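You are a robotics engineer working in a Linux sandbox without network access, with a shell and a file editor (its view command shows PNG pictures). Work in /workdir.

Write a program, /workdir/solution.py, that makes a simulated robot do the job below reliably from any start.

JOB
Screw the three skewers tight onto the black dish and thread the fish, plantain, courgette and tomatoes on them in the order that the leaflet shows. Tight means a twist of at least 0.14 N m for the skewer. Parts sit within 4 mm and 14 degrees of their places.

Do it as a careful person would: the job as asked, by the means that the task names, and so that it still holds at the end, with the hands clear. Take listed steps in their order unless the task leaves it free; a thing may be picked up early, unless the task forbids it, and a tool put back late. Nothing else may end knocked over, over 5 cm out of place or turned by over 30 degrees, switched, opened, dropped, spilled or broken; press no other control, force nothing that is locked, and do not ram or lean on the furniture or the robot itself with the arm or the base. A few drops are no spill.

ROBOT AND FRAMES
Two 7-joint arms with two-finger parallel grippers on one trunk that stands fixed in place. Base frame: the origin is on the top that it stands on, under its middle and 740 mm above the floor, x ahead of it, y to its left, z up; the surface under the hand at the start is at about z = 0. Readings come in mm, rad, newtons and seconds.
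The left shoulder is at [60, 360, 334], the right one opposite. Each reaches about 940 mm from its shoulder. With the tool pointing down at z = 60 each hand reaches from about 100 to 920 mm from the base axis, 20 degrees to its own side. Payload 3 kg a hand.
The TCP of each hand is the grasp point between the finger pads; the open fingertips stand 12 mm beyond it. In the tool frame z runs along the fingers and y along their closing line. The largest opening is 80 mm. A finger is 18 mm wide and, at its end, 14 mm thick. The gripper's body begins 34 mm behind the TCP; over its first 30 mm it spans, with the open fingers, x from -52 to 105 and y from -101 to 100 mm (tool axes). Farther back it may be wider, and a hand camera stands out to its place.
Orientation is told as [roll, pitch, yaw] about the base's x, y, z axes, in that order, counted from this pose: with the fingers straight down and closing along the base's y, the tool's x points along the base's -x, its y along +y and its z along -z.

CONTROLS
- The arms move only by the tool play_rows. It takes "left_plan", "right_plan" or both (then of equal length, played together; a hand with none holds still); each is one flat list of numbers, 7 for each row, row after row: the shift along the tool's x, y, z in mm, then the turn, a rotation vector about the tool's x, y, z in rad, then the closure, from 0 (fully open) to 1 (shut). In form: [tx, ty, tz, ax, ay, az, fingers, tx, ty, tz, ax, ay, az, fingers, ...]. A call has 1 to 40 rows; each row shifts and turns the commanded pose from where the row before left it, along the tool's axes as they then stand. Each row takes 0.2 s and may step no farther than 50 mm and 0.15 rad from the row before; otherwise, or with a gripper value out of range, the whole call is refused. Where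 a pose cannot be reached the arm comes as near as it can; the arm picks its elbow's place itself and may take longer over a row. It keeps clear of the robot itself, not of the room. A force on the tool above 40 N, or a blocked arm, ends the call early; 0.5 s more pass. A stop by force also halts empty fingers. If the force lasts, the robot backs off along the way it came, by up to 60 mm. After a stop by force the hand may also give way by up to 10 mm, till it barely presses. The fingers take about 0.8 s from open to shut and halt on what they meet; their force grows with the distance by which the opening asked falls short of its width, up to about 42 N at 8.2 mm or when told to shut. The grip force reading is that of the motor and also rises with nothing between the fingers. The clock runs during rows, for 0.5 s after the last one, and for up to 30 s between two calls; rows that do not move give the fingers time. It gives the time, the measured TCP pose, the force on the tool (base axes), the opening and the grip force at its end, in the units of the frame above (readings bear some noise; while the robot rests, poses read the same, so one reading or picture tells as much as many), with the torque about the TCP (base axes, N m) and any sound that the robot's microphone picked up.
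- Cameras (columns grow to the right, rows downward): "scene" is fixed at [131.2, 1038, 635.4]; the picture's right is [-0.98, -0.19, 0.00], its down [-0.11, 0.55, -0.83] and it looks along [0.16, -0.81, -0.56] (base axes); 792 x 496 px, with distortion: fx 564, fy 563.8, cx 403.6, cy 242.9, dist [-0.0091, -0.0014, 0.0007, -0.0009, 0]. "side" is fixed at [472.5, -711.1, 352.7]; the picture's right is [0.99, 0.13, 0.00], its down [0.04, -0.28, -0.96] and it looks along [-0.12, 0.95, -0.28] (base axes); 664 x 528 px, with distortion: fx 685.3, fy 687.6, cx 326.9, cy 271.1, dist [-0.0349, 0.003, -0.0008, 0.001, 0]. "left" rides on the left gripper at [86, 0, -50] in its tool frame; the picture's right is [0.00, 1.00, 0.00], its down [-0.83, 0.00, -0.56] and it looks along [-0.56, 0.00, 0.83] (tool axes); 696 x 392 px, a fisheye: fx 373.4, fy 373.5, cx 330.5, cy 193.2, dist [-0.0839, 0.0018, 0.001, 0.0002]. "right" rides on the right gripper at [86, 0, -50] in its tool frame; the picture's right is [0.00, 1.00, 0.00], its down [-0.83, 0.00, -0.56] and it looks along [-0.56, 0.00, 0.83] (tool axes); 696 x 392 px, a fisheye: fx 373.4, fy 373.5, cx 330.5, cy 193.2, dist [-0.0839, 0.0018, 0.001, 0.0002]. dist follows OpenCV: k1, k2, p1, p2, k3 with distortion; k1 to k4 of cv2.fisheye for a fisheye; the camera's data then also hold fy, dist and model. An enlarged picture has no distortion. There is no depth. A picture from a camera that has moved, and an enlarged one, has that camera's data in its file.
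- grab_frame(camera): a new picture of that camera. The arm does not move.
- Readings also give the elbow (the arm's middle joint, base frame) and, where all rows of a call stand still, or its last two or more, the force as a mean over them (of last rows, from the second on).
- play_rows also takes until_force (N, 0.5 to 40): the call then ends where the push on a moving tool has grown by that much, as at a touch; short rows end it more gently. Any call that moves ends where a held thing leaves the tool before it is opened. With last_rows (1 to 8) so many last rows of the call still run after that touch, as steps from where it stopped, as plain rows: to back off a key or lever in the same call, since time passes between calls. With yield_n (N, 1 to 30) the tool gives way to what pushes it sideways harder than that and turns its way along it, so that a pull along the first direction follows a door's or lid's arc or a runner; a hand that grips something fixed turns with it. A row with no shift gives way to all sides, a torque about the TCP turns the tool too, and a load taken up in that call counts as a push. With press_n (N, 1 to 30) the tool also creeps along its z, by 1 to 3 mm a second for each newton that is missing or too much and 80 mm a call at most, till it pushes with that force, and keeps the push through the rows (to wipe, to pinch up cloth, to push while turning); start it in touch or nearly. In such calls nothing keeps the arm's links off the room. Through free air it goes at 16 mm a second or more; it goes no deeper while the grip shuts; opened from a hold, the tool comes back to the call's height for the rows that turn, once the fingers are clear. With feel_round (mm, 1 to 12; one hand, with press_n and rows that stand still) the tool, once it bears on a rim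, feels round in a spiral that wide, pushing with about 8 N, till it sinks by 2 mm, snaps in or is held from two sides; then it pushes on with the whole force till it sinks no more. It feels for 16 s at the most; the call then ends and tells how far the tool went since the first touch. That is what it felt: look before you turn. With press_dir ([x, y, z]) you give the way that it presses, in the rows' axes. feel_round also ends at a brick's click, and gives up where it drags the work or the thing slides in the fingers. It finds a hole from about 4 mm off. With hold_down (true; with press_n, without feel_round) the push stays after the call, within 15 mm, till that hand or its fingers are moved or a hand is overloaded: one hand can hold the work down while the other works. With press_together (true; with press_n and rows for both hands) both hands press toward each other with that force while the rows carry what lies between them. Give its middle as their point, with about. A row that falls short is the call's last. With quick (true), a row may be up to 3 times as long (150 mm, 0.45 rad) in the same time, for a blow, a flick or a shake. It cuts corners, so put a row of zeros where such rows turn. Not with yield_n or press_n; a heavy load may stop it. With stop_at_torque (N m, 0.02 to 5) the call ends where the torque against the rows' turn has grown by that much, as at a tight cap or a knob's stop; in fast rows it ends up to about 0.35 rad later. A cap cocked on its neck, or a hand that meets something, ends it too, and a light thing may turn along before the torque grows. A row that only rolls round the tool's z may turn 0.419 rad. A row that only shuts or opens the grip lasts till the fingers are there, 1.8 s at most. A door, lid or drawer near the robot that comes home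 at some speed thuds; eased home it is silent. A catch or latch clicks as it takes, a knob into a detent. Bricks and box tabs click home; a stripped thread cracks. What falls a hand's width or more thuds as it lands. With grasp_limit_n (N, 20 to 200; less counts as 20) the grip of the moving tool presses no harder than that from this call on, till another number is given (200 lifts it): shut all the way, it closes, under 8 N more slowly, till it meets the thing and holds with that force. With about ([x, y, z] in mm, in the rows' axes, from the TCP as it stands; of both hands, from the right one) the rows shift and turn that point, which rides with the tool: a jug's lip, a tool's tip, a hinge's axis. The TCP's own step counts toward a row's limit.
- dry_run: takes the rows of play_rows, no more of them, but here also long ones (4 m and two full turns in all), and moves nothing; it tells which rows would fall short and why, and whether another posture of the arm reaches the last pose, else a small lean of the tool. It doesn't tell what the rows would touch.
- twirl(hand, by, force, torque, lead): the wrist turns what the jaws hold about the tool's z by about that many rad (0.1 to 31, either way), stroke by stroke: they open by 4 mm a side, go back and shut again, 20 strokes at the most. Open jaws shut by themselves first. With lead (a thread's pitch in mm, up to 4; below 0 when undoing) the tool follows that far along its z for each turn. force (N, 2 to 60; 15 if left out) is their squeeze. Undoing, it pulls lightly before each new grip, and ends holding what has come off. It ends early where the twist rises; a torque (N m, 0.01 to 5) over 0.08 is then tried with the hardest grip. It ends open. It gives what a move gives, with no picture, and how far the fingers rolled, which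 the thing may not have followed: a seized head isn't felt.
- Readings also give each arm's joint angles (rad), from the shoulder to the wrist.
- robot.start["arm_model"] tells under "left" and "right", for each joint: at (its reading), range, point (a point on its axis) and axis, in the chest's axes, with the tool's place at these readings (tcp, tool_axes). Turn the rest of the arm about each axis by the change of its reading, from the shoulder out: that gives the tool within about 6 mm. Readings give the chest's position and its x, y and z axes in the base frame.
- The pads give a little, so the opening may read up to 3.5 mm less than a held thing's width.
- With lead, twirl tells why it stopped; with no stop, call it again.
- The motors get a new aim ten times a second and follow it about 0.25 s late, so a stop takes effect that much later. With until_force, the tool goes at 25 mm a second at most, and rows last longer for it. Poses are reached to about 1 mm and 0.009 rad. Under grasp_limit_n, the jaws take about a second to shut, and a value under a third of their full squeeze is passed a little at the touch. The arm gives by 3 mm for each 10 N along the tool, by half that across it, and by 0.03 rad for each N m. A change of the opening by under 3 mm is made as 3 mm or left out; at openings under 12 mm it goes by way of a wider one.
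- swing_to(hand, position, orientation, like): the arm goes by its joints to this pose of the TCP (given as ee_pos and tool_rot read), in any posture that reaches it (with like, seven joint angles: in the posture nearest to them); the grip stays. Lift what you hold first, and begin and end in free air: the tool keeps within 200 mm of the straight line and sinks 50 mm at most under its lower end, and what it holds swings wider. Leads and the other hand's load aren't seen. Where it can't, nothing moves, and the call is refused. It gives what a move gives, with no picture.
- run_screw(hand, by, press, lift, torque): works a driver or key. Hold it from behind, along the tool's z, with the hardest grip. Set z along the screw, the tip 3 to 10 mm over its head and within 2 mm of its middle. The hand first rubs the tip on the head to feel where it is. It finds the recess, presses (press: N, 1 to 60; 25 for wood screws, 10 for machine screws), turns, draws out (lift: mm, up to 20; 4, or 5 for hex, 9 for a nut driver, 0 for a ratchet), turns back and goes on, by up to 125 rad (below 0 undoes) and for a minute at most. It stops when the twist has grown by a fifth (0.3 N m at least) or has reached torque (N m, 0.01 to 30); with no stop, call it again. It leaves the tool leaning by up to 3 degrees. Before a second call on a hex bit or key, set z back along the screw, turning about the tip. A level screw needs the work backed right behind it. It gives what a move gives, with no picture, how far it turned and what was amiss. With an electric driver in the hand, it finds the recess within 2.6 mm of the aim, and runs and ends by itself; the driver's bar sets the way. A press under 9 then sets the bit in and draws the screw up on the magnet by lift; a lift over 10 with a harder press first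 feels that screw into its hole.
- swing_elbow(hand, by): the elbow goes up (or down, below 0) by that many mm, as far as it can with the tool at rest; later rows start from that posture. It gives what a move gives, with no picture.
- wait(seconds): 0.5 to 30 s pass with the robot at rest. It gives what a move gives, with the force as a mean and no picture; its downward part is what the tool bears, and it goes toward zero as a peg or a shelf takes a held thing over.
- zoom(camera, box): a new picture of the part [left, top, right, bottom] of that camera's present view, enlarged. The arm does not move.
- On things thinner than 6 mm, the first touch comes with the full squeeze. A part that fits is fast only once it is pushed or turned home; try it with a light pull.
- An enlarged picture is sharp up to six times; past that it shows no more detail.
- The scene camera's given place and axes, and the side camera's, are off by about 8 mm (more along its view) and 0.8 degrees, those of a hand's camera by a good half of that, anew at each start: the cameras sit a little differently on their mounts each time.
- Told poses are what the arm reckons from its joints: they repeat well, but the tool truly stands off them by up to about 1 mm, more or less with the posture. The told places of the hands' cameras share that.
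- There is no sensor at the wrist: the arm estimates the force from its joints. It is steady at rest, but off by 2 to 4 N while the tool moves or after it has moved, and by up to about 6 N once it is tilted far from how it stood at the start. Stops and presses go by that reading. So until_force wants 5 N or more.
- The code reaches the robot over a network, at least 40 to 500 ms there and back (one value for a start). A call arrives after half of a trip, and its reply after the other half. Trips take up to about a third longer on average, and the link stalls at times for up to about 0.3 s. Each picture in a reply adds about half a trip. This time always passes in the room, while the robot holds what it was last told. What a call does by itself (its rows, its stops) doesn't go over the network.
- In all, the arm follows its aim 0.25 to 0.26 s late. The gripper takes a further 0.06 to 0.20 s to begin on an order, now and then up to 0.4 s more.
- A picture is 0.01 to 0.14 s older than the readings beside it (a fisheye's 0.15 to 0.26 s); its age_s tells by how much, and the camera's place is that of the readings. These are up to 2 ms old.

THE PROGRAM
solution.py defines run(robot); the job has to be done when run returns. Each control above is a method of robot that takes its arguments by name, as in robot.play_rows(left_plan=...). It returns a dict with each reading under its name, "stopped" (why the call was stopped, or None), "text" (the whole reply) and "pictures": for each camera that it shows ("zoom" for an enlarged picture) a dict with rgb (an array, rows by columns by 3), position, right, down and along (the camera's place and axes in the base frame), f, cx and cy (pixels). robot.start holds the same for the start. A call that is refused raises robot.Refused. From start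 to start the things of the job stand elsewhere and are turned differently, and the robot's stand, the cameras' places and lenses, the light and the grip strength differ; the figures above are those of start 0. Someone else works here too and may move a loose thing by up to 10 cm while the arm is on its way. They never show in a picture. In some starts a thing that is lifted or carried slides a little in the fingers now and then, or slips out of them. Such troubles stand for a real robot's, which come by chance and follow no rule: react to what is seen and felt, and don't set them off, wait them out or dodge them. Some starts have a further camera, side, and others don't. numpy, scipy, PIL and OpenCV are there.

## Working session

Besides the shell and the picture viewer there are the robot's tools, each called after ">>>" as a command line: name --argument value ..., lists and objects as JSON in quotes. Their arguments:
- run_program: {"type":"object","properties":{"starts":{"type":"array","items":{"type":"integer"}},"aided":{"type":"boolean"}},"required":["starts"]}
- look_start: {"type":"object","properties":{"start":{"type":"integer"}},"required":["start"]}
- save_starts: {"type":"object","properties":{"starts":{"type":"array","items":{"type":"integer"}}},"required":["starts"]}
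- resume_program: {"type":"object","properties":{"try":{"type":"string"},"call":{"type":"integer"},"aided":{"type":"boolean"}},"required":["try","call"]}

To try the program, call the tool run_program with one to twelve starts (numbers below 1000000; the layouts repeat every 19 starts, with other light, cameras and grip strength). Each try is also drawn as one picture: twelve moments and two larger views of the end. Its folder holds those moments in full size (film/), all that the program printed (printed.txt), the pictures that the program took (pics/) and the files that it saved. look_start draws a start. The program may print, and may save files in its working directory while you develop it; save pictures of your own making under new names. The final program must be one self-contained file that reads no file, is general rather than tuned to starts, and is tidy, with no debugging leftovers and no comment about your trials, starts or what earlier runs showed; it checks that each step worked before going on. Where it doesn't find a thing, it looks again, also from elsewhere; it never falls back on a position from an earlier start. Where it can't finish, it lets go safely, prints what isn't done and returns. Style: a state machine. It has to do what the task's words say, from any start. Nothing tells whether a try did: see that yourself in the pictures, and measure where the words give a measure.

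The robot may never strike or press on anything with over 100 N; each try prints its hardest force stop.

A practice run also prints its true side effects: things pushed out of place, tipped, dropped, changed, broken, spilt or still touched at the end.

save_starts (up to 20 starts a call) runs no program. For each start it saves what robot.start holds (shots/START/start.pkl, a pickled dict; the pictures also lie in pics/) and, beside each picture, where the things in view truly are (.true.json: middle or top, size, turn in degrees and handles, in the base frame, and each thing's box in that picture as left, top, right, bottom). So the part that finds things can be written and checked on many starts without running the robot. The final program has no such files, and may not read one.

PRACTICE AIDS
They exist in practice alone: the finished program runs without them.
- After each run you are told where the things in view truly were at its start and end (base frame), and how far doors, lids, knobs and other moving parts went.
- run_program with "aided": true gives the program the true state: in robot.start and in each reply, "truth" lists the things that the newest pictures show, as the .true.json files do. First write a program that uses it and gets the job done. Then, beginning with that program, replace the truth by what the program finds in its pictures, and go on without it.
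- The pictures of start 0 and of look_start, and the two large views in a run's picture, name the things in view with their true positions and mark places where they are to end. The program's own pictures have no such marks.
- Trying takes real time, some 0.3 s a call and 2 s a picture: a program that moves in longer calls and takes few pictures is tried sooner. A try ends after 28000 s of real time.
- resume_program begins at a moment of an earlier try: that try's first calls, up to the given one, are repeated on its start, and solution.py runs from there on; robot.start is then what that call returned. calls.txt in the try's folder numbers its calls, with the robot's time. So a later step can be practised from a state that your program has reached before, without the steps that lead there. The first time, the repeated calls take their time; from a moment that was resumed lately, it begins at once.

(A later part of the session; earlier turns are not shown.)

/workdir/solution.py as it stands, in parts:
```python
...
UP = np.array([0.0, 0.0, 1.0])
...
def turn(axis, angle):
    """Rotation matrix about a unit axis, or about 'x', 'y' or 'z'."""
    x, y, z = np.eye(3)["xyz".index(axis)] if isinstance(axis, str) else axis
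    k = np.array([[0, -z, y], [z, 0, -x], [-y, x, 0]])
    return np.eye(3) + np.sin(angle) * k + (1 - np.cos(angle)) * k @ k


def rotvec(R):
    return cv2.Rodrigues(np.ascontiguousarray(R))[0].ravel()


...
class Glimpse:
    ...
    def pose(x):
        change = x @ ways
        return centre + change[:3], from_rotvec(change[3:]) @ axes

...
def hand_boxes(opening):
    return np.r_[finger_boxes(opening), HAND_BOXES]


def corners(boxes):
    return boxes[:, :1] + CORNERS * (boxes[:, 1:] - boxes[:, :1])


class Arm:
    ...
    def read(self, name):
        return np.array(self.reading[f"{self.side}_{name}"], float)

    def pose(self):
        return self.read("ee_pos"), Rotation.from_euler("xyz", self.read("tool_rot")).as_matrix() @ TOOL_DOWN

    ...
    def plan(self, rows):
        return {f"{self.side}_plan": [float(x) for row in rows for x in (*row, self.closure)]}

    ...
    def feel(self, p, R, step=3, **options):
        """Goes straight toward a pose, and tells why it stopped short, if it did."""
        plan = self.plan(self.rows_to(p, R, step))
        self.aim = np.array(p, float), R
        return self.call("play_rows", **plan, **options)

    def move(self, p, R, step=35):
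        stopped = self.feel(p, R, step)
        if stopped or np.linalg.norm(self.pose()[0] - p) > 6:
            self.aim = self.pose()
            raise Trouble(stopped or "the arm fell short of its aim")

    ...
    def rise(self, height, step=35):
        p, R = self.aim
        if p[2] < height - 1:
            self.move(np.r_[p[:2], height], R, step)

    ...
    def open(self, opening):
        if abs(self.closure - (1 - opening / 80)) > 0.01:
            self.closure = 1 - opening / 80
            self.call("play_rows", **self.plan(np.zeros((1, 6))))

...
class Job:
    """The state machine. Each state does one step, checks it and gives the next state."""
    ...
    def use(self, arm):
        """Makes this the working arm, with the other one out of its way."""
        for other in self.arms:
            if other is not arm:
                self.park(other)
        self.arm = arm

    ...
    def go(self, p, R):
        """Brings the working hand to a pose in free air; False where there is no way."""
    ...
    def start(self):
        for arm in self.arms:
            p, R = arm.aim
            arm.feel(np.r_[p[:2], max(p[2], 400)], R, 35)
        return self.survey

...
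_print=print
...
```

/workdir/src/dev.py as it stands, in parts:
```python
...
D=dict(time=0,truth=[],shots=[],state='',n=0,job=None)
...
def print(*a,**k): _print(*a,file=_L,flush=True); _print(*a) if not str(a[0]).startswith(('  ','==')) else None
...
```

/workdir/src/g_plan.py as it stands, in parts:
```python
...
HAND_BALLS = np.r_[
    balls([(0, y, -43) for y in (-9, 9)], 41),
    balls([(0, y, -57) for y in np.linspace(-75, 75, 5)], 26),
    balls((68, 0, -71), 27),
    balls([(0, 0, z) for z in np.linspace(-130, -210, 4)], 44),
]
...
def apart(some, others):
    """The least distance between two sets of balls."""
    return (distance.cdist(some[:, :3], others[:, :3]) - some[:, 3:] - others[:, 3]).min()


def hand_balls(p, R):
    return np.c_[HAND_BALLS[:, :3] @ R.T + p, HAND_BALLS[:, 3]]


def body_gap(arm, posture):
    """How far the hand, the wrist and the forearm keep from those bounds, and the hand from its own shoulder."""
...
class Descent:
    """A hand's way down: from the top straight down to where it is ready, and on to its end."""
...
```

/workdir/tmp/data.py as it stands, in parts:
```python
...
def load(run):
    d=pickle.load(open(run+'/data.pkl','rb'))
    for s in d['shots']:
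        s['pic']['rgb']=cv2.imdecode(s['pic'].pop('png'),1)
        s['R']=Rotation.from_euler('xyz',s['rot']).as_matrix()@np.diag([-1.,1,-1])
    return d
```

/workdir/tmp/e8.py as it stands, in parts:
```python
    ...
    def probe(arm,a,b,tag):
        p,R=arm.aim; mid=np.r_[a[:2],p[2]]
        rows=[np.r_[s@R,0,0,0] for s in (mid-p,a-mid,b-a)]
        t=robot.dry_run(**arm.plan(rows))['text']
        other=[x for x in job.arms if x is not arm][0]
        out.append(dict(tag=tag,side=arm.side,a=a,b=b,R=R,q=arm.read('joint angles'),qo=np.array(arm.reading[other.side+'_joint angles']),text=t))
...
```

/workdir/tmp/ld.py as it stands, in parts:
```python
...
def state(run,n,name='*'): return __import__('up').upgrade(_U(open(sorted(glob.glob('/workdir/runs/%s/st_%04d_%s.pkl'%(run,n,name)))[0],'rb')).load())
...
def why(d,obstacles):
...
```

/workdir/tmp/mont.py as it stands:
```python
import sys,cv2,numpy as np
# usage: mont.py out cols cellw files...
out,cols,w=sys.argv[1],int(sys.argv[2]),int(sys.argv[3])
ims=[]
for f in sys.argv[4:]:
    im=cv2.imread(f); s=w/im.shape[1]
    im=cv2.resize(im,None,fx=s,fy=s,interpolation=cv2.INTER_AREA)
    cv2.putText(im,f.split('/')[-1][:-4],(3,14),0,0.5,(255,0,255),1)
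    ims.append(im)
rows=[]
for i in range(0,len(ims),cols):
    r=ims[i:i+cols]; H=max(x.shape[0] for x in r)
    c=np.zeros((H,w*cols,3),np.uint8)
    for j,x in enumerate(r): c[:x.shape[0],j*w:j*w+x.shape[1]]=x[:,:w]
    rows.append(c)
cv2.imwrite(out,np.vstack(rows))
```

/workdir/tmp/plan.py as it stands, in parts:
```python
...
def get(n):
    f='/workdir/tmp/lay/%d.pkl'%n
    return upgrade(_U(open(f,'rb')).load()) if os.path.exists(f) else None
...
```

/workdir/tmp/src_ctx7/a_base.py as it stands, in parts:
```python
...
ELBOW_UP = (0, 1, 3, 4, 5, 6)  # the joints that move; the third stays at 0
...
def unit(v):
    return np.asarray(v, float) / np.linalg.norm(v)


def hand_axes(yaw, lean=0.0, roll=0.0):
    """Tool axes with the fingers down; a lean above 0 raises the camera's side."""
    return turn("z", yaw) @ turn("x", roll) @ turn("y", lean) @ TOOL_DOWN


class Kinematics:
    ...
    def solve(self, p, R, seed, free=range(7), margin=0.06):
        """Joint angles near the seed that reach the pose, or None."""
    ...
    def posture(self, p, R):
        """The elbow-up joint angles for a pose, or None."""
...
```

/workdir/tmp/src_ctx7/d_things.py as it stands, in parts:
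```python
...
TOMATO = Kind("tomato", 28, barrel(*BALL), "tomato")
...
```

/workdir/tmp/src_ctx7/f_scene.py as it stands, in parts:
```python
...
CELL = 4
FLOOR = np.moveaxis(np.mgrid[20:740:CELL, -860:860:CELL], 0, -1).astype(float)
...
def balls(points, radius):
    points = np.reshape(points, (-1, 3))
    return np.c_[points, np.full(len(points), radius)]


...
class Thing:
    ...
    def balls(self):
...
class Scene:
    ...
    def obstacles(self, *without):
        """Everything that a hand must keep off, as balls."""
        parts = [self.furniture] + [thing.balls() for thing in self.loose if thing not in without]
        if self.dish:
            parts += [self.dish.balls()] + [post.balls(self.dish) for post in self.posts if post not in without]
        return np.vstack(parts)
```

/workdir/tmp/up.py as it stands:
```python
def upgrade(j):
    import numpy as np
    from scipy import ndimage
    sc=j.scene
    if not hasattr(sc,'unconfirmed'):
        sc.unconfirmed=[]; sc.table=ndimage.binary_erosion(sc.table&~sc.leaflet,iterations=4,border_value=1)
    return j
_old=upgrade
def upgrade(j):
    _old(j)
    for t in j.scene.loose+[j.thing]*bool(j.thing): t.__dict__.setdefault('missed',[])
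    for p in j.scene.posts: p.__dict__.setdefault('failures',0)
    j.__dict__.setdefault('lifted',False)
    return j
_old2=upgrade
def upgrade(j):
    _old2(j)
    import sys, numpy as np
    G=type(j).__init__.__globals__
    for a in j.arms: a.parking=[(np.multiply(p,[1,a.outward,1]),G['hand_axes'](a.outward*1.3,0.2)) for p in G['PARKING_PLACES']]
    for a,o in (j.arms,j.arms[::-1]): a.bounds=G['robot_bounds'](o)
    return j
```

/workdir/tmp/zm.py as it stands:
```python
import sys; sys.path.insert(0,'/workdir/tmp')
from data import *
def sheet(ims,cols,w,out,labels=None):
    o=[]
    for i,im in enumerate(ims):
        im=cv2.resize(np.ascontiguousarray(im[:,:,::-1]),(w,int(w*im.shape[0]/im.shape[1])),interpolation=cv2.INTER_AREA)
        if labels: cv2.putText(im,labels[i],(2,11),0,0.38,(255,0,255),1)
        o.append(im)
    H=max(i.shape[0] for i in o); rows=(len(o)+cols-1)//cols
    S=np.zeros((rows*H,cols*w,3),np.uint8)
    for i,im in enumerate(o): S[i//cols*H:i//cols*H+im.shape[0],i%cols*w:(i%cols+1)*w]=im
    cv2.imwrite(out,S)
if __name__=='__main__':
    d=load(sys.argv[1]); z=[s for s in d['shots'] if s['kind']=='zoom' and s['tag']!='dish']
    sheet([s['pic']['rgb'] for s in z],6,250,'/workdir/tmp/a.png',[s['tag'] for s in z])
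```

```bash
cd /workdir/tmp && cat > t40.py <<'EOF'
from ld import *
for r,n,s in (('041_start45',767,1),('041_start46',726,0),('041_start46',754,1)):
    j=state(r,n,'pick'); print(j.thing.kind.name,j.thing.centre.round(),j.thing.axes[:,2].round(2)); O=j.scene.obstacles(j.thing); arm=j.arms[s]
    out=j.thing.centre-arm.joints.shoulder; y0=np.arctan2(out[1],out[0]); print('out',np.degrees(y0).round(),np.linalg.norm(out[:2]).round())
    for lean in (35,45,50,55,60,65):
      for dy in (0,30,-30):
        R=hand_axes(y0+np.radians(dy),np.radians(lean)); p=j.thing.centre+[0,0,6*(j.thing.kind is not TOMATO)+3]; d=Descent(arm,p,R,50,back=-45*R[:,2])
        q=arm.joints.posture(d.top,R)
        for P in (*np.linspace(d.top,d.ready,3),d.p):
            if q is not None: q=arm.joints.solve(P,R,q,free=ELBOW_UP,margin=0.0)
        print('  ',lean,dy,why(d,O),q is not None and (round(body_gap(arm,q)),q.round(2)))
print(arm.joints.low,arm.joints.high)
EOF
export OMP_NUM_THREADS=1; python t40.py
```

```text
plantain [ 185. -298.   11.] [ 0. -0.  1.]
out 26.0 140.0
   35 0 end -3 box 9 [ 319. -279.   92.   14.] False
   35 30 end -7 box 5 [ 319. -279.   92.   14.] False
   35 -30 end -2 box 9 [ 319. -279.  120.    2.] False
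   45 0 end -14 box 9 [ 319. -279.   92.   14.] (1, array([0.46, 0.27, 0.  , 2.93, 0.  , 0.73, 0.  ]))
   45 30 end -8 box 5 [ 319. -279.   70.    8.] (1, array([ 0.64,  0.27,  0.  ,  2.95, -0.37,  0.72,  0.04]))
   45 -30 end -14 box 9 [ 319. -279.   92.   14.] (1, array([ 0.28,  0.27,  0.  ,  2.95,  0.37,  0.72, -0.04]))
   50 0 end -14 box 9 [ 319. -279.   92.   14.] (10, array([0.46, 0.32, 0.  , 2.87, 0.  , 0.82, 0.  ]))
   50 30 end -9 box 5 [ 319. -279.   49.   12.] (9, array([ 0.67,  0.32,  0.  ,  2.89, -0.33,  0.81,  0.03]))
   50 -30 end -14 box 9 [ 319. -279.   92.   14.] (9, array([ 0.25,  0.32,  0.  ,  2.89,  0.33,  0.81, -0.03]))
   55 0 end -14 box 9 [ 317. -206.   68.   14.] (18, array([0.46, 0.38, 0.  , 2.81, 0.  , 0.92, 0.  ]))
   55 30 end -14 box 9 [ 315. -132.  114.   14.] (16, array([ 0.69,  0.37,  0.  ,  2.83, -0.3 ,  0.9 ,  0.02]))
   55 -30 end -14 box 9 [ 319. -279.   92.   14.] (16, array([ 0.23,  0.37,  0.  ,  2.83,  0.3 ,  0.9 , -0.02]))
   60 0 end -14 box 9 [ 317. -206.   68.   14.] (26, array([0.46, 0.43, 0.  , 2.75, 0.  , 1.01, 0.  ]))
   60 30 end -14 box 9 [ 315. -132.  114.   14.] (23, array([ 0.71,  0.43,  0.  ,  2.77, -0.28,  0.99,  0.02]))
   60 -30 end -14 box 9 [ 319. -279.   92.   14.] (23, array([ 0.21,  0.43,  0.  ,  2.77,  0.28,  0.99, -0.02]))
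   65 0 end -15 box 6 [ 271. -279.    2.    4.] (34, array([0.46, 0.49, 0.  , 2.69, 0.  , 1.1 , 0.  ]))
   65 30 end -15 box 6 [ 270. -247.    2.    4.] (27, array([ 0.73,  0.49,  0.  ,  2.71, -0.26,  1.08,  0.02]))
   65 -30 end -15 box 6 [ 270. -263.    2.    4.] (27, array([ 0.19,  0.49,  0.  ,  2.71,  0.26,  1.08, -0.02]))
fish [165. 287.  13.] [ 0. -0.  1.]
out -35.0 128.0
   35 0 end -5 box 7 [ 60. 360.  99.  66.] False
   35 30 end 1 box 7 [ 60. 360.  99.  66.] False
   35 -30 end 1 box 7 [ 60. 360.  99.  66.] False
   45 0 body (-10, array([ 0.61,  0.25,  0.  ,  2.97,  0.  ,  0.71, -0.  ]))
   45 30 body (-10, array([ 0.42,  0.25,  0.  ,  2.98,  0.37,  0.7 , -0.04]))
   45 -30 body (-10, array([ 0.8 ,  0.25,  0.  ,  2.98, -0.37,  0.7 ,  0.04]))
   50 0 end 2 box 6 [219. 238.  10.   2.] (-1, array([ 0.61,  0.3 ,  0.  ,  2.91,  0.  ,  0.8 , -0.  ]))
   50 30 end 2 box 6 [236. 283.  10.   2.] (-3, array([ 0.39,  0.3 ,  0.  ,  2.92,  0.33,  0.79, -0.03]))
   50 -30 end 2 box 6 [220. 233.  10.   2.] (-3, array([ 0.83,  0.3 ,  0.  ,  2.92, -0.33,  0.79,  0.03]))
   55 0 end -2 box 6 [197. 211.  10.   2.] (7, array([ 0.61,  0.36,  0.  ,  2.84,  0.  ,  0.9 , -0.  ]))
   55 30 end -2 box 6 [239. 284.  10.   2.] (5, array([ 0.37,  0.36,  0.  ,  2.87,  0.3 ,  0.88, -0.03]))
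   55 -30 end -2 box 6 [194. 223.  10.   2.] (5, array([ 0.85,  0.36,  0.  ,  2.87, -0.3 ,  0.88,  0.03]))
   60 0 end -2 box 6 [245. 285.  10.   2.] (15, array([ 0.61,  0.42,  0.  ,  2.78,  0.  ,  0.99, -0.  ]))
   60 30 end -2 box 6 [251. 287.  10.   2.] (12, array([ 0.35,  0.41,  0.  ,  2.81,  0.28,  0.97, -0.02]))
   60 -30 end -2 box 6 [193. 229.  10.   2.] (12, array([ 0.87,  0.41,  0.  ,  2.81, -0.28,  0.97,  0.02]))
   65 0 end -11 box 6 [245. 285.  10.   2.] (23, array([ 0.61,  0.48,  0.  ,  2.72,  0.  ,  1.08, -0.  ]))
   65 30 end -11 box 6 [265. 290.  10.   2.] (16, array([ 0.33,  0.47,  0.  ,  2.75,  0.26,  1.06, -0.02]))
   65 -30 end -11 box 6 [192. 232.  10.   2.] (16, array([ 0.89,  0.47,  0.  ,  2.75, -0.26,  1.06,  0.02]))
tomato [ 181. -351.   14.] [0. 0. 1.]
out 4.0 121.0
   35 0 end -12 box 7 [  60. -360.   99.   66.] False
   35 30 end -6 box 7 [  60. -360.   99.   66.] False
   35 -30 end -6 box 7 [  60. -360.   99.   66.] False
   45 0 body (-17, array([0.07, 0.27, 0.  , 2.98, 0.  , 0.68, 0.  ]))
   45 30 reach (-17, array([ 0.26,  0.27,  0.  ,  2.99, -0.38,  0.67,  0.06]))
   45 -30 reach (-17, array([-0.12,  0.27,  0.  ,  2.99,  0.38,  0.67, -0.06]))
   50 0 end -2 box 6 [ 253. -319.   10.    2.] (-8, array([0.07, 0.32, 0.  , 2.92, 0.  , 0.77, 0.  ]))
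   50 30 end -2 box 6 [ 237. -305.   10.    2.] (-10, array([ 0.29,  0.32,  0.  ,  2.93, -0.34,  0.77,  0.05]))
   50 -30 end -2 box 6 [ 237. -400.   10.    2.] (-10, array([-0.15,  0.32,  0.  ,  2.93,  0.34,  0.77, -0.05]))
   55 0 end -2 box 6 [ 265. -373.   10.    2.] (0, array([0.07, 0.38, 0.  , 2.86, 0.  , 0.87, 0.  ]))
   55 30 end -2 box 6 [ 237. -290.   10.    2.] (-2, array([ 0.32,  0.37,  0.  ,  2.88, -0.3 ,  0.86,  0.04]))
   55 -30 end -2 box 6 [ 237. -388.   10.    2.] (-2, array([-0.17,  0.37,  0.  ,  2.88,  0.3 ,  0.86, -0.04]))
   60 0 end -8 box 6 [ 277. -379.   10.    2.] (8, array([0.07, 0.43, 0.  , 2.8 , 0.  , 0.96, 0.  ]))
   60 30 end -10 box 9 [ 368. -170.  117.   10.] (5, array([ 0.34,  0.43,  0.  ,  2.82, -0.28,  0.95,  0.03]))
   60 -30 end -8 box 6 [ 237. -376.   10.    2.] (5, array([-0.19,  0.43,  0.  ,  2.82,  0.28,  0.95, -0.03]))
   65 0 end -20 box 6 [ 237. -305.   10.    2.] (16, array([0.07, 0.49, 0.  , 2.74, 0.  , 1.05, 0.  ]))
   65 30 end -20 box 6 [ 259. -274.   10.    2.] (11, array([ 0.35,  0.49,  0.  ,  2.76, -0.26,  1.03,  0.03]))
   65 -30 end -20 box 6 [ 237. -371.   10.    2.] (11, array([-0.21,  0.49,  0.  ,  2.76,  0.26,  1.03, -0.03]))
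[-2.86 -1.73 -2.86  0.1  -2.86 -0.58 -3.65] [2.86 1.73 2.86 3.04 2.86 3.12 2.08]
```

```bash
cd /workdir; cat tmp/e8.py | head -50; sed -n 1,75p src/d_things.py
```

```text
def run(robot):
    job=Job(robot); job.start(); out=[]
    def probe(arm,a,b,tag):
        p,R=arm.aim; mid=np.r_[a[:2],p[2]]
        rows=[np.r_[s@R,0,0,0] for s in (mid-p,a-mid,b-a)]
        t=robot.dry_run(**arm.plan(rows))['text']
        other=[x for x in job.arms if x is not arm][0]
        out.append(dict(tag=tag,side=arm.side,a=a,b=b,R=R,q=arm.read('joint angles'),qo=np.array(arm.reading[other.side+'_joint angles']),text=t))
    for arm in job.arms:
        job.use(arm); s=arm.outward; arm.open(50)
        base=np.array([60,-s*360.,0])
        for lean,yaw in [(0,y) for y in (0,90,180,-90)]+[(40,y) for y in (-45,-90,-135,180)]+[(-25,y) for y in (0,45,90)]+[(60,-90),(60,-140)]:
            R=hand_axes(np.radians(-yaw*s),np.radians(lean))
            if not job.go(np.array([360,0,430.]),R): _print('no',lean,yaw); continue
            for z in (20,100,170,235,310):
                for b in (5,35,65,90):
                    w=np.array([np.cos(np.radians(b)),s*np.sin(np.radians(b)),0])
                    probe(arm,base+330*w+z*UP,base+40*w+z*UP,('other',lean,yaw,z,b))
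        base=np.array([60,s*360.,0])
        for lean in (40,55,70):
            for yaw in (0,35,-35,60,-60):
                if not job.go(np.array([400,s*360,430.]),hand_axes(np.radians(yaw),np.radians(lean))): _print('no',lean,yaw); continue
                for z in (20,100,170,235,310):
                    probe(arm,base+[380,0,z],base+[40,0,z],('own',lean,yaw,z,0))
        job.go(np.array([450,s*360,430.]),hand_axes(0))
    pickle.dump((out,{k:v for k,v in robot.start.items() if k not in('pictures','truth')}),open('probe.pkl','wb'))
from c_view import *
from c_colour import *



def ring(radius, z):
    return np.column_stack([radius * np.cos(AROUND), radius * np.sin(AROUND), np.full(len(AROUND), z)])


def barrel(*levels):
    """A body that is the same upside down, from (radius, z) of its upper half."""
    return np.vstack([ring(radius, side * z) for radius, z in levels for side in (1, -1)])


class Kind:
    """A sort of food. Its hole runs along its own z; skin or a corner marks its own -y."""

    def __init__(self, name, height, body, seed, face=None, corners=0):
        self.name, self.height, self.body = name, height, body
        self.seed, self.face, self.corners = seed, face, corners
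        self.reach = np.linalg.norm(body, axis=1).max()


SQUARE = 18.35 - 1.73 * np.cos(4 * AROUND) + 0.2 * np.cos(8 * AROUND)
PENTAGON = 19.6 + 0.65 * np.cos(5 * (AROUND + np.pi / 2))
BALL = [(15.9 * np.cos(a), 17.0 * np.sin(a)) for a in np.linspace(0.07, 0.965, 7)]
FISH = Kind("fish", 25, barrel((SQUARE, 11), (SQUARE - 0.8, 12.5)), "pink", corners=4)
PLANTAIN = Kind("plantain", 21, barrel((PENTAGON, 9.5), (PENTAGON - 1, 10.5)), "slice", PENTAGON - 1.2, 5)
COURGETTE = Kind("courgette", 17, barrel((20.9, 7.5), (20, 8.5)), "pale", 19.8)
TOMATO = Kind("tomato", 28, barrel(*BALL), "tomato")
SKEWER = Kind("skewer", 0, ring(12, -1), "grey")  # seen by the top of its nut
KINDS = (FISH, PLANTAIN, COURGETTE, TOMATO)
NUT_HEIGHT = 18.5
TEETH = 18  # round a nut
DIMMEST = {FISH: 0.3, SKEWER: 0.6}  # of its brightest part: these two have nearly the black dish's hue


def fit(misfit, start, spread, widths=(4, 3, 2, 1.5, 1, 0.7, 0.7, 0.7)):
    """The numbers, within about their spread of the start, that leave the least misfit."""
    start, spread = np.array(start, float), np.array(spread, float)
    x = start.copy()
    for width in widths:
        errors = misfit(x)
        J = np.column_stack([misfit(x + step) - errors for step in np.diag(spread * 0.02)]) / 0.02
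        weighted = J.T / (1 + (errors / width) ** 2) / width**2
        pull = weighted @ errors + (x - start) / spread
        x -= spread * np.linalg.solve(weighted @ J + np.eye(len(x)), pull)
    return x


def agreement(errors):
    """From 0 to 1: the share of the errors that are well under a millimetre."""
    return np.mean(1 / (1 + (errors / 0.8) ** 2))


def disc(size):
    size = int(size) // 2 * 2 + 1
    return cv2.getStructuringElement(cv2.MORPH_ELLIPSE, (size, size))


def patches(mask, thinnest):
    """The labels, areas and middles of a mask's patches, without what is thinner than given."""
    mask = cv2.morphologyEx(mask.astype(np.uint8), cv2.MORPH_OPEN, disc(max(thinnest, 3)))
    _, labels, stats, middles = cv2.connectedComponentsWithStats(mask)
    return labels, stats[1:, cv2.CC_STAT_AREA], middles[1:]


def seeds(view, kind):
    """The mask that gives away a kind in a wide view. Grey that borders on flesh is a fish's skin, not a nut."""
    mask = view.masks[kind.seed] & view.open
    if kind not in (FISH, SKEWER):
        return mask
    flesh, wood = (patches(view.masks[name], size)[0] > 0 for name, size in (("pink", 3), ("orange", 11)))
    flesh = ndimage.binary_dilation(flesh, iterations=2) & ~cv2.dilate(np.uint8(wood), disc(25)).astype(bool)
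    labels, areas, _ = patches(view.masks["grey"] & view.open, 3)
```

```bash
cd /workdir/tmp && cat top.py | head -20; export OMP_NUM_THREADS=1; ls ../shots/8/pics ../shots/7/pics ../shots/10/pics; python mont.py a.png 3 660 ../shots/7/pics/*scene.png ../shots/8/pics/*scene.png ../shots/10/pics/*scene.png
```

```text
from plan import *
from zm import sheet
def picture(j,marks=()):
    sc=j.scene; k=2; im=np.zeros(FLOOR.shape[:2]+(3,),np.uint8); im[sc.table]=60; im[sc.bare]=(0,90,0);
    im=cv2.resize(im,None,fx=k,fy=k,interpolation=0); px=lambda p:tuple(int(a) for a in ((np.array(p[:2])-FLOOR[0,0])/CELL*k)[::-1])
    for b in sc.obstacles()[::1]:
        if 1: cv2.circle(im,px(b),int(b[3]/CELL*k),(0,80,255),1)
    for t in sc.loose: cv2.circle(im,px(t.centre),10,(255,0,0),1); cv2.putText(im,t.kind.name[0],px(t.centre),0,0.5,(255,255,0))
    for m in marks: cv2.circle(im,px(m),16,(255,0,255),2)
    return im[::-1,::-1].copy()
if __name__=='__main__':
    sheet([picture(get(int(a))) for a in sys.argv[1:]],2,860,'/workdir/tmp/a.png',sys.argv[1:])
../shots/10/pics:
000_left.json
000_left.png
000_left.true.json
000_right.json
000_right.png
000_right.true.json
000_scene.json
000_scene.png
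000_scene.true.json
000_side.json
000_side.png
000_side.true.json

../shots/7/pics:
000_left.json
000_left.png
000_left.true.json
000_right.json
000_right.png
000_right.true.json
000_scene.json
000_scene.png
000_scene.true.json
000_side.json
000_side.png
000_side.true.json

../shots/8/pics:
000_left.json
000_left.png
000_left.true.json
000_right.json
000_right.png
000_right.true.json
000_scene.json
000_scene.png
000_scene.true.json
000_side.json
000_side.png
000_side.true.json
```

View /workdir/tmp/a.png

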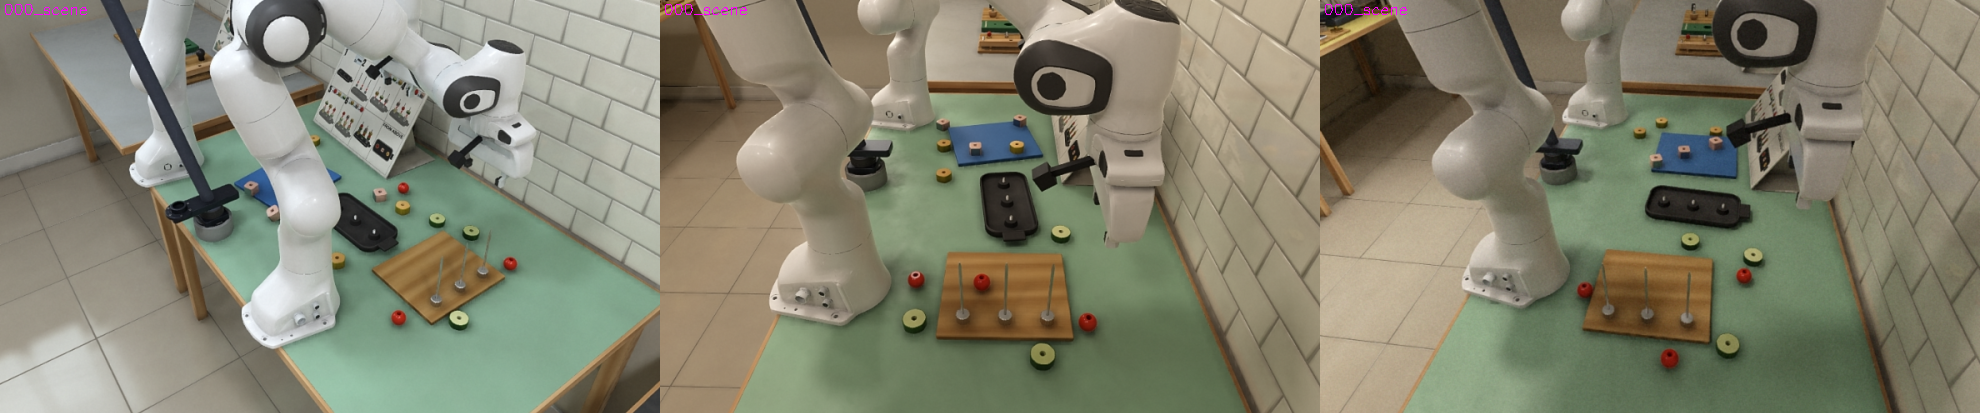

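```bash
cd /workdir/tmp && cat > t41.py <<'EOF'
from plan import *
for n in range(19):
    sc=get(n).scene; taken=~sc.table
    for i,j in np.round((sc.obstacles()[:,:2]-FLOOR[0,0])/CELL).astype(int):
        if 0<=i<taken.shape[0] and 0<=j<taken.shape[1]: taken[i,j]=True
    taken[0]=True; room=ndimage.distance_transform_edt(~taken)*CELL; k=np.unravel_index(room.argmax(),room.shape); print(n,FLOOR[k],room.max().round(),end='; ')
EOF
export OMP_NUM_THREADS=1; python t41.py; grep -n "def build\|argv" ../build.py; cat ../build.py
```

```text
0 [ 156. -268.] 133.0; 1 [ 160. -488.] 140.0; 2 [ 156. -588.] 136.0; 3 [ 256. -560.] 161.0; 4 [168. 576.] 147.0; 5 [ 552. -576.] 152.0; 6 [264. 376.] 149.0; 7 [176. 292.] 133.0; 8 [ 164. -152.] 142.0; 9 [ 168. -480.] 146.0; 10 [ 580. -596.] 130.0; 11 [ 560. -484.] 148.0; 12 [ 164. -484.] 142.0; 13 [ 564. -288.] 142.0; 14 [ 572. -532.] 144.0; 15 [ 188. -396.] 130.0; 16 [ 156. -492.] 136.0; 17 [ 556. -376.] 152.0; 18 [ 224. -376.] 154.0; 8:if 'dev' in sys.argv: s+='\n\n'+open('/workdir/src/dev.py').read().replace('RESUME=None','RESUME=%r'%(sys.argv[2] if len(sys.argv)>2 else None))
import sys,re,glob
out=[open('/workdir/src/00_head.txt').read()]
for f in sorted(glob.glob('/workdir/src/[a-h]_*.py')):
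    out.append(re.sub(r'^from [a-h]_\w+ import \*\n','',open(f).read(),flags=re.M).strip('\n'))
s=out[0]+'\n'+out[1]
for part in out[2:]: s+=('\n\n\n')+part
s+='\n'
if 'dev' in sys.argv: s+='\n\n'+open('/workdir/src/dev.py').read().replace('RESUME=None','RESUME=%r'%(sys.argv[2] if len(sys.argv)>2 else None))
open('/workdir/solution.py','w').write(s); print(len(s.split('\n')),'lines')
```

```bash
cd /workdir/tmp && cat > e9.py <<'EOF'
def run(robot):
    job=Job(robot); job.start(); out=[]; arm=job.arms[1]; job.use(arm); arm.open(50)
    base=np.array([60,-360.,0])
    for az in (0,35):
        w=turn('z',np.radians(az))[:,0]
        assert job.go(base+260*w+260*UP,hand_axes(np.radians(az),np.radians(45)))
        p,R0=arm.aim
        for dy,lean,roll,z in itertools.product((0,20,40,60,80,-20,-40,-60,-80) if az==0 else (0,40,-40),(35,45,50,55,60),(0,12,-12,24,-24),(22,)):
            if roll*dy>0 and abs(roll)>12: continue
            R=hand_axes(np.radians(az+dy),np.radians(lean),np.radians(roll)); a=base+260*w+z*UP; b=base+60*w+z*UP
            rows=[np.r_[0,0,0,rotvec(R0.T@R)],np.r_[(a-p)@R,0,0,0],np.r_[(b-a)@R,0,0,0]]
            out.append(dict(tag=(az,dy,lean,roll,z),R=R,a=a,b=b,text=robot.dry_run(**arm.plan(rows))['text']))
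    pickle.dump(out,open('probe.pkl','wb'))
    for lean,roll in ((0,0),(45,0),(50,0),(55,0),(62,0),(70,0),(45,12),(45,-12),(45,24),(30,25),(0,30),(55,10),(-25,0)):
        R=hand_axes(0,np.radians(lean),np.radians(roll)); P=np.array([200 if lean>=45 else 330,-570 if lean>=45 else -600,0.])
        low=-(corners(hand_boxes(50))@R[2]).min(axis=1); z=low.max()
        if not job.go(P+260*UP,R): _print('no',lean,roll); continue
        try:
            arm.move(P+(z+10)*UP,R,25); s=arm.feel(P+(z-22)*UP,R,1,until_force=5)
            _print(lean,roll,'model %.1f box %d'%(z,low.argmax()),'real',arm.pose()[0],arm.read('force'),bool(s))
        except Trouble as t: _print(lean,roll,t)
        arm.rise(260)
EOF
cd .. && python build.py dev && cat tmp/e9.py >> solution.py
```

```text
2074 lines
```

>>> run_program --starts '[3]' --aided true

```text
start 3: the program ran to its end; ended at 148 s after 304 calls; force stops 0; side effects: none; picture: runs/043_start3/film.png
truly, at the start (base frame, mm): skewer dish middle [233.0, -106.0, 15.0], turned -89.0 degrees; plantain slice middle [370.0, 160.0, 23.0], turned -148.0 degrees; fish chunk middle [491.0, 10.0, 13.0], turned 55.0 degrees; courgette slice middle [431.0, -182.0, 15.0], turned 179.0 degrees; cherry tomato middle [194.0, -394.0, 14.0], turned -76.0 degrees; courgette slice middle [449.0, -75.0, 9.0], turned -37.0 degrees; cherry tomato middle [522.0, -468.0, 14.0], turned 45.0 degrees; plantain slice middle [316.0, 300.0, 11.0], turned -52.0 degrees; fish chunk middle [180.0, 57.0, 17.0], turned 175.0 degrees; fish chunk middle [145.0, 223.0, 13.0], turned 128.0 degrees; courgette slice middle [575.0, -293.0, 16.0], turned -169.0 degrees; cherry tomato middle [522.0, -142.0, 14.0], turned -86.0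 degrees; plantain slice middle [225.0, 317.0, 11.0], turned -115.0 degrees; skewer middle [374.0, -384.0, 85.0], turned -84.0 degrees; skewer middle [449.0, -376.0, 85.0], turned -84.0 degrees; skewer middle [524.0, -368.0, 85.0], turned -84.0 degrees
truly, at the end (base frame, mm): skewer dish middle [233.0, -106.0, 15.0], turned -89.0 degrees; plantain slice middle [370.0, 160.0, 23.0], turned -148.0 degrees; fish chunk middle [491.0, 10.0, 13.0], turned 55.0 degrees; courgette slice middle [431.0, -182.0, 15.0], turned 179.0 degrees; cherry tomato middle [194.0, -394.0, 14.0], turned -76.0 degrees; courgette slice middle [449.0, -75.0, 9.0], turned -37.0 degrees; cherry tomato middle [522.0, -468.0, 14.0], turned 45.0 degrees; plantain slice middle [316.0, 300.0, 11.0], turned -52.0 degrees; fish chunk middle [180.0, 57.0, 17.0], turned 175.0 degrees; fish chunk middle [145.0, 223.0, 13.0], turned 128.0 degrees; courgette slice middle [575.0, -293.0, 16.0], turned -169.0 degrees; cherry tomato middle [522.0, -142.0, 14.0], turned -86.0 degrees; plantain slice middle [225.0, 317.0, 11.0], turned -115.0 degrees; skewer middle [374.0, -384.0, 85.0], turned -84.0 degrees; skewer middle [449.0, -376.0, 85.0], turned -84.0 degrees; skewer middle [524.0, -368.0, 85.0], turned -84.0 degrees
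0 0 model 12.0 box 0 real [ 329.9 -600.1   12.3] [0.1 1.6 2.5] True
45 0 model 15.2 box 0 real [ 199.7 -569.9   15. ] [-0.7  1.8  1.7] True
50 0 model 15.0 box 0 real [ 199.7 -570.3   14.6] [0.5 1.6 1.2] True
55 0 model 14.7 box 6 real [ 199.7 -570.    16.7] [0.  0.5 0.8] True
62 0 model 23.3 box 6 real [ 200.1 -569.8   24.7] [0.8 0.7 1.1] True
70 0 model 32.7 box 6 real [ 199.8 -570.3   33.4] [ 0.8 -1.2  3.2] True
45 12 model 23.1 box 2 real [ 200.2 -570.1   22.8] [ 1.9 -0.4  3.3] True
45 -12 model 23.1 box 0 real [ 200.6 -569.9   22.6] [1.2 1.8 1.9] True
45 24 model 34.1 box 5 real [ 200.  -570.9   29.7] [0.4 0.9 2.6] True
30 25 model 30.4 box 2 real [ 331.4 -600.2   30.3] [0.8 1.  2.8] True
0 30 model 30.1 box 2 real [ 330.1 -600.5   30.4] [0.1 3.2 1.2] True
55 10 model 22.3 box 6 real [ 200.2 -571.3   21. ] [0.1 0.6 2.4] True
no -25 0
```

```bash
cd /workdir/tmp && cat > t42.py <<'EOF'
from ld import *
P=pickle.load(open('/workdir/runs/043_start3/probe.pkl','rb')); j=state('041_start46',726); arm=j.arms[1]
T={}; D=[]
for d in P:
    t=d['text']; m=re.search(r'row (\d)[^;]*?: ([^;]*); short by ([\d.]+) mm and ([\d.]+)',t)
    if not m: s='?'
    elif m[1]!='3': s='r'+m[1]
    else:
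        r=60+float(m[3]); p=d['b']+unit(d['a']-d['b'])*float(m[3]); q=arm.joints.posture(d['a'],d['R']); q=None if q is None else arm.joints.solve(p,d['R'],q,free=ELBOW_UP,margin=0)
        body='body' in m[2]; s='%.0f%s'%(r,'' if body else '*')+('(%+.0f)'%apart(hand_balls(p,d['R']),arm.bounds) if body else '')
        if body: D.append(dict(p=p,R=d['R'],tag=d['tag']))
    T.setdefault(d['tag'][:2]+d['tag'][3:4],[]).append(s)
for k,v in T.items(): print(k,' '.join('%-9s'%s for s in v))
pickle.dump(D,open('probeE.pkl','wb')); print(P[5]['text'],P[100]['text'])
EOF
export OMP_NUM_THREADS=1; python t42.py
```

```text
(0, 0, 0) 152(-3)   135(-3)   126(-3)   118(-3)   108(-5)  
(0, 0, 12) 152(-2)   135(-1)   125(-3)   116(-4)   110(-1)  
(0, 0, -12) 152(-2)   135(-1)   126(-2)   118(-2)   108(-3)  
(0, 0, 24) 147(-3)   129(-3)   119(-5)   116(+0)   116(+8)  
(0, 0, -24) 151(+1)   132(-1)   124(-0)   113(-3)   113(+5)  
(0, 20, 0) 154(+0)   138(+0)   129(-1)   120(-2)   111(-3)  
(0, 20, 12) 143*      127(-3)   122(-0)   124(+9)   125(+14) 
(0, 20, -12) 162(+2)   144(+0)   135(-0)   126(-1)   116(-2)  
(0, 20, -24) 165(+0)   146(-1)   137(-1)   126(-3)   116(-4)  
(0, 40, 0) 146*      133(-5)   128(-3)   125(+0)   124(+6)  
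(0, 40, 12) 138*      133(+6)   133(+9)   135(+15)  137(+19) 
(0, 40, -12) 163(-1)   149(-1)   142(-1)   135(-1)   127(-1)  
(0, 40, -24) 179(+3)   162(+1)   154(+1)   146(+1)   137(+1)  
(0, 60, 0) 166(-2)   160(+1)   156(+2)   153(+4)   149(+4)  
(0, 60, 12) 160(-4)   154(-2)   151(-1)   148(-1)   146(+0)  
(0, 60, -12) 170(+3)   163(+6)   159(+8)   155(+9)   151(+11) 
(0, 60, -24) 177(-5)   171(-1)   165(-2)   158(-2)   151(-2)  
(0, 80, 0) 195(-2)   191(+0)   190(+2)   188(+3)   186(+5)  
(0, 80, 12) 185(-4)   183(-2)   181(-2)   180(-1)   179(-0)  
(0, 80, -12) 203(+4)   198(+6)   195(+8)   193(+10)  190(+11) 
(0, 80, -24) r2        196(+10)  190(+10)  180(+6)   169(-1)  
(0, -20, 0) 154(+0)   138(+0)   129(-1)   120(-2)   110(-4)  
(0, -20, 12) 158(-2)   141(-2)   132(-3)   122(-5)   112(-6)  
(0, -20, -12) 146*      129(-1)   121(-1)   119(+4)   121(+10) 
(0, -20, 24) 160(-4)   141(-6)   132(-6)   122(-7)   112(-8)  
(0, -40, 0) 148*      135(-3)   129(-2)   121(-4)   120(+2)  
(0, -40, 12) 165(+1)   149(-1)   141(-2)   132(-4)   124(-4)  
(0, -40, -12) 138*      130(+3)   130(+7)   132(+12)  133(+16) 
(0, -40, 24) 177(+1)   158(-3)   151(-2)   141(-4)   130(-6)  
(0, -60, 0) 159(-7)   151(-6)   146(-6)   143(-4)   138(-4)  
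(0, -60, 12) 161(-4)   152(-4)   149(-2)   144(-1)   140(+0)  
(0, -60, -12) 154(-9)   146(-9)   142(-9)   140(-7)   141(-4)  
(0, -60, 24) 179(-3)   169(-3)   163(-4)   155(-5)   148(-5)  
(0, -80, 0) 191(-5)   186(-4)   184(-3)   181(-2)   180(-0)  
(0, -80, 12) 199(+0)   193(+2)   190(+4)   186(+4)   183(+6)  
(0, -80, -12) 181(-7)   178(-7)   175(-7)   174(-6)   173(-5)  
(0, -80, 24) r2        191(+6)   185(+6)   177(+3)   166(-4)  
(35, 0, 0) 155(+0)   138(+0)   129(-0)   119(-2)   110(-3)  
(35, 0, 12) 155(+1)   138(+2)   129(+1)   119(-1)   112(+0)  
(35, 0, -12) 155(+1)   138(+2)   129(+1)   119(-1)   110(-1)  
(35, 0, 24) 151(+1)   132(-1)   122(-2)   118(+2)   118(+10) 
(35, 0, -24) 152(+2)   133(+0)   125(+1)   116(+0)   118(+10) 
(35, 40, 0) 148*      137(-1)   131(-0)   126(+1)   125(+7)  
(35, 40, 12) 138*      135(+7)   135(+11)  137(+16)  138(+20) 
(35, 40, -12) 166(+2)   152(+2)   145(+2)   138(+2)   129(+1)  
(35, 40, -24) 180(+4)   163(+2)   155(+2)   146(+1)   138(+2)  
(35, -40, 0) 149*      138(-0)   131(-0)   125(+0)   124(+6)  
(35, -40, 12) 166(+2)   152(+2)   144(+1)   136(+0)   129(+1)  
(35, -40, -12) 138*      133(+6)   135(+11)  137(+16)  138(+20) 
(35, -40, 24) 180(+4)   162(+1)   154(+1)   146(+1)   135(-1)  
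right hand would fall short: row 3 (row 3: the arm would meet the robot's body; short by 75.0 mm and 0.0 rad; no clear posture reaches the last pose from here) right hand would fall short: row 3 (row 3: the arm would meet the robot's body; short by 120.0 mm and 0.0 rad; no clear posture reaches the last pose from here)
```

```bash
cd /workdir/tmp && cat > t43.py <<'EOF'
from ld import *
from scipy.optimize import least_squares
D=pickle.load(open('probeE.pkl','rb')); D=[d for d in D if abs(d['tag'][1])<=60]
def sph(x): return np.r_[balls([(0,s*x[0],x[1]) for s in(1,-1)],x[2]),balls([(0,y,x[4]) for y in np.linspace(-x[3],x[3],5)],x[5]),balls((x[6],0,x[7]),x[8])]
x0=np.array([30,-35,25,75,-57,26,68,-71,27.])
def res(x):
    S=sph(x); return np.r_[[(np.linalg.norm(S[:,:3]@d['R'].T+d['p']-[60,-360,101],axis=1)-S[:,3]).min()-114 for d in D],(x-x0)/10]
x=least_squares(res,x0,loss='soft_l1',f_scale=2).x; print(x.round()); print(np.percentile(res(x)[:-9],[0,5,25,50,75,95,100]).round(1))
D=[d for d in pickle.load(open('probeD.pkl','rb')) if not d['other'] and d['p'][2]<120]
S=np.r_[sph(x),HAND_BALLS[-4:]]
e=[min((np.linalg.norm(S[:,:3]@d['R'].T+d['p']-[60,s*360,101],axis=1)-S[:,3]).min()-114 for s in(1,-1)) for d in D]; print(np.percentile([a for a in e if a<40],[0,5,25,50,75,95,100]).round(1))
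EOF
export OMP_NUM_THREADS=1; python t43.py
```

```text
[ 43.  34.   9.  48. -53.  37.  76. -70.  21.]
[-6.6 -5.  -2.   0.2  1.8  3.7  7.4]
[-38.6 -32.4  -6.3   0.7  11.2  16.8  32.9]
```

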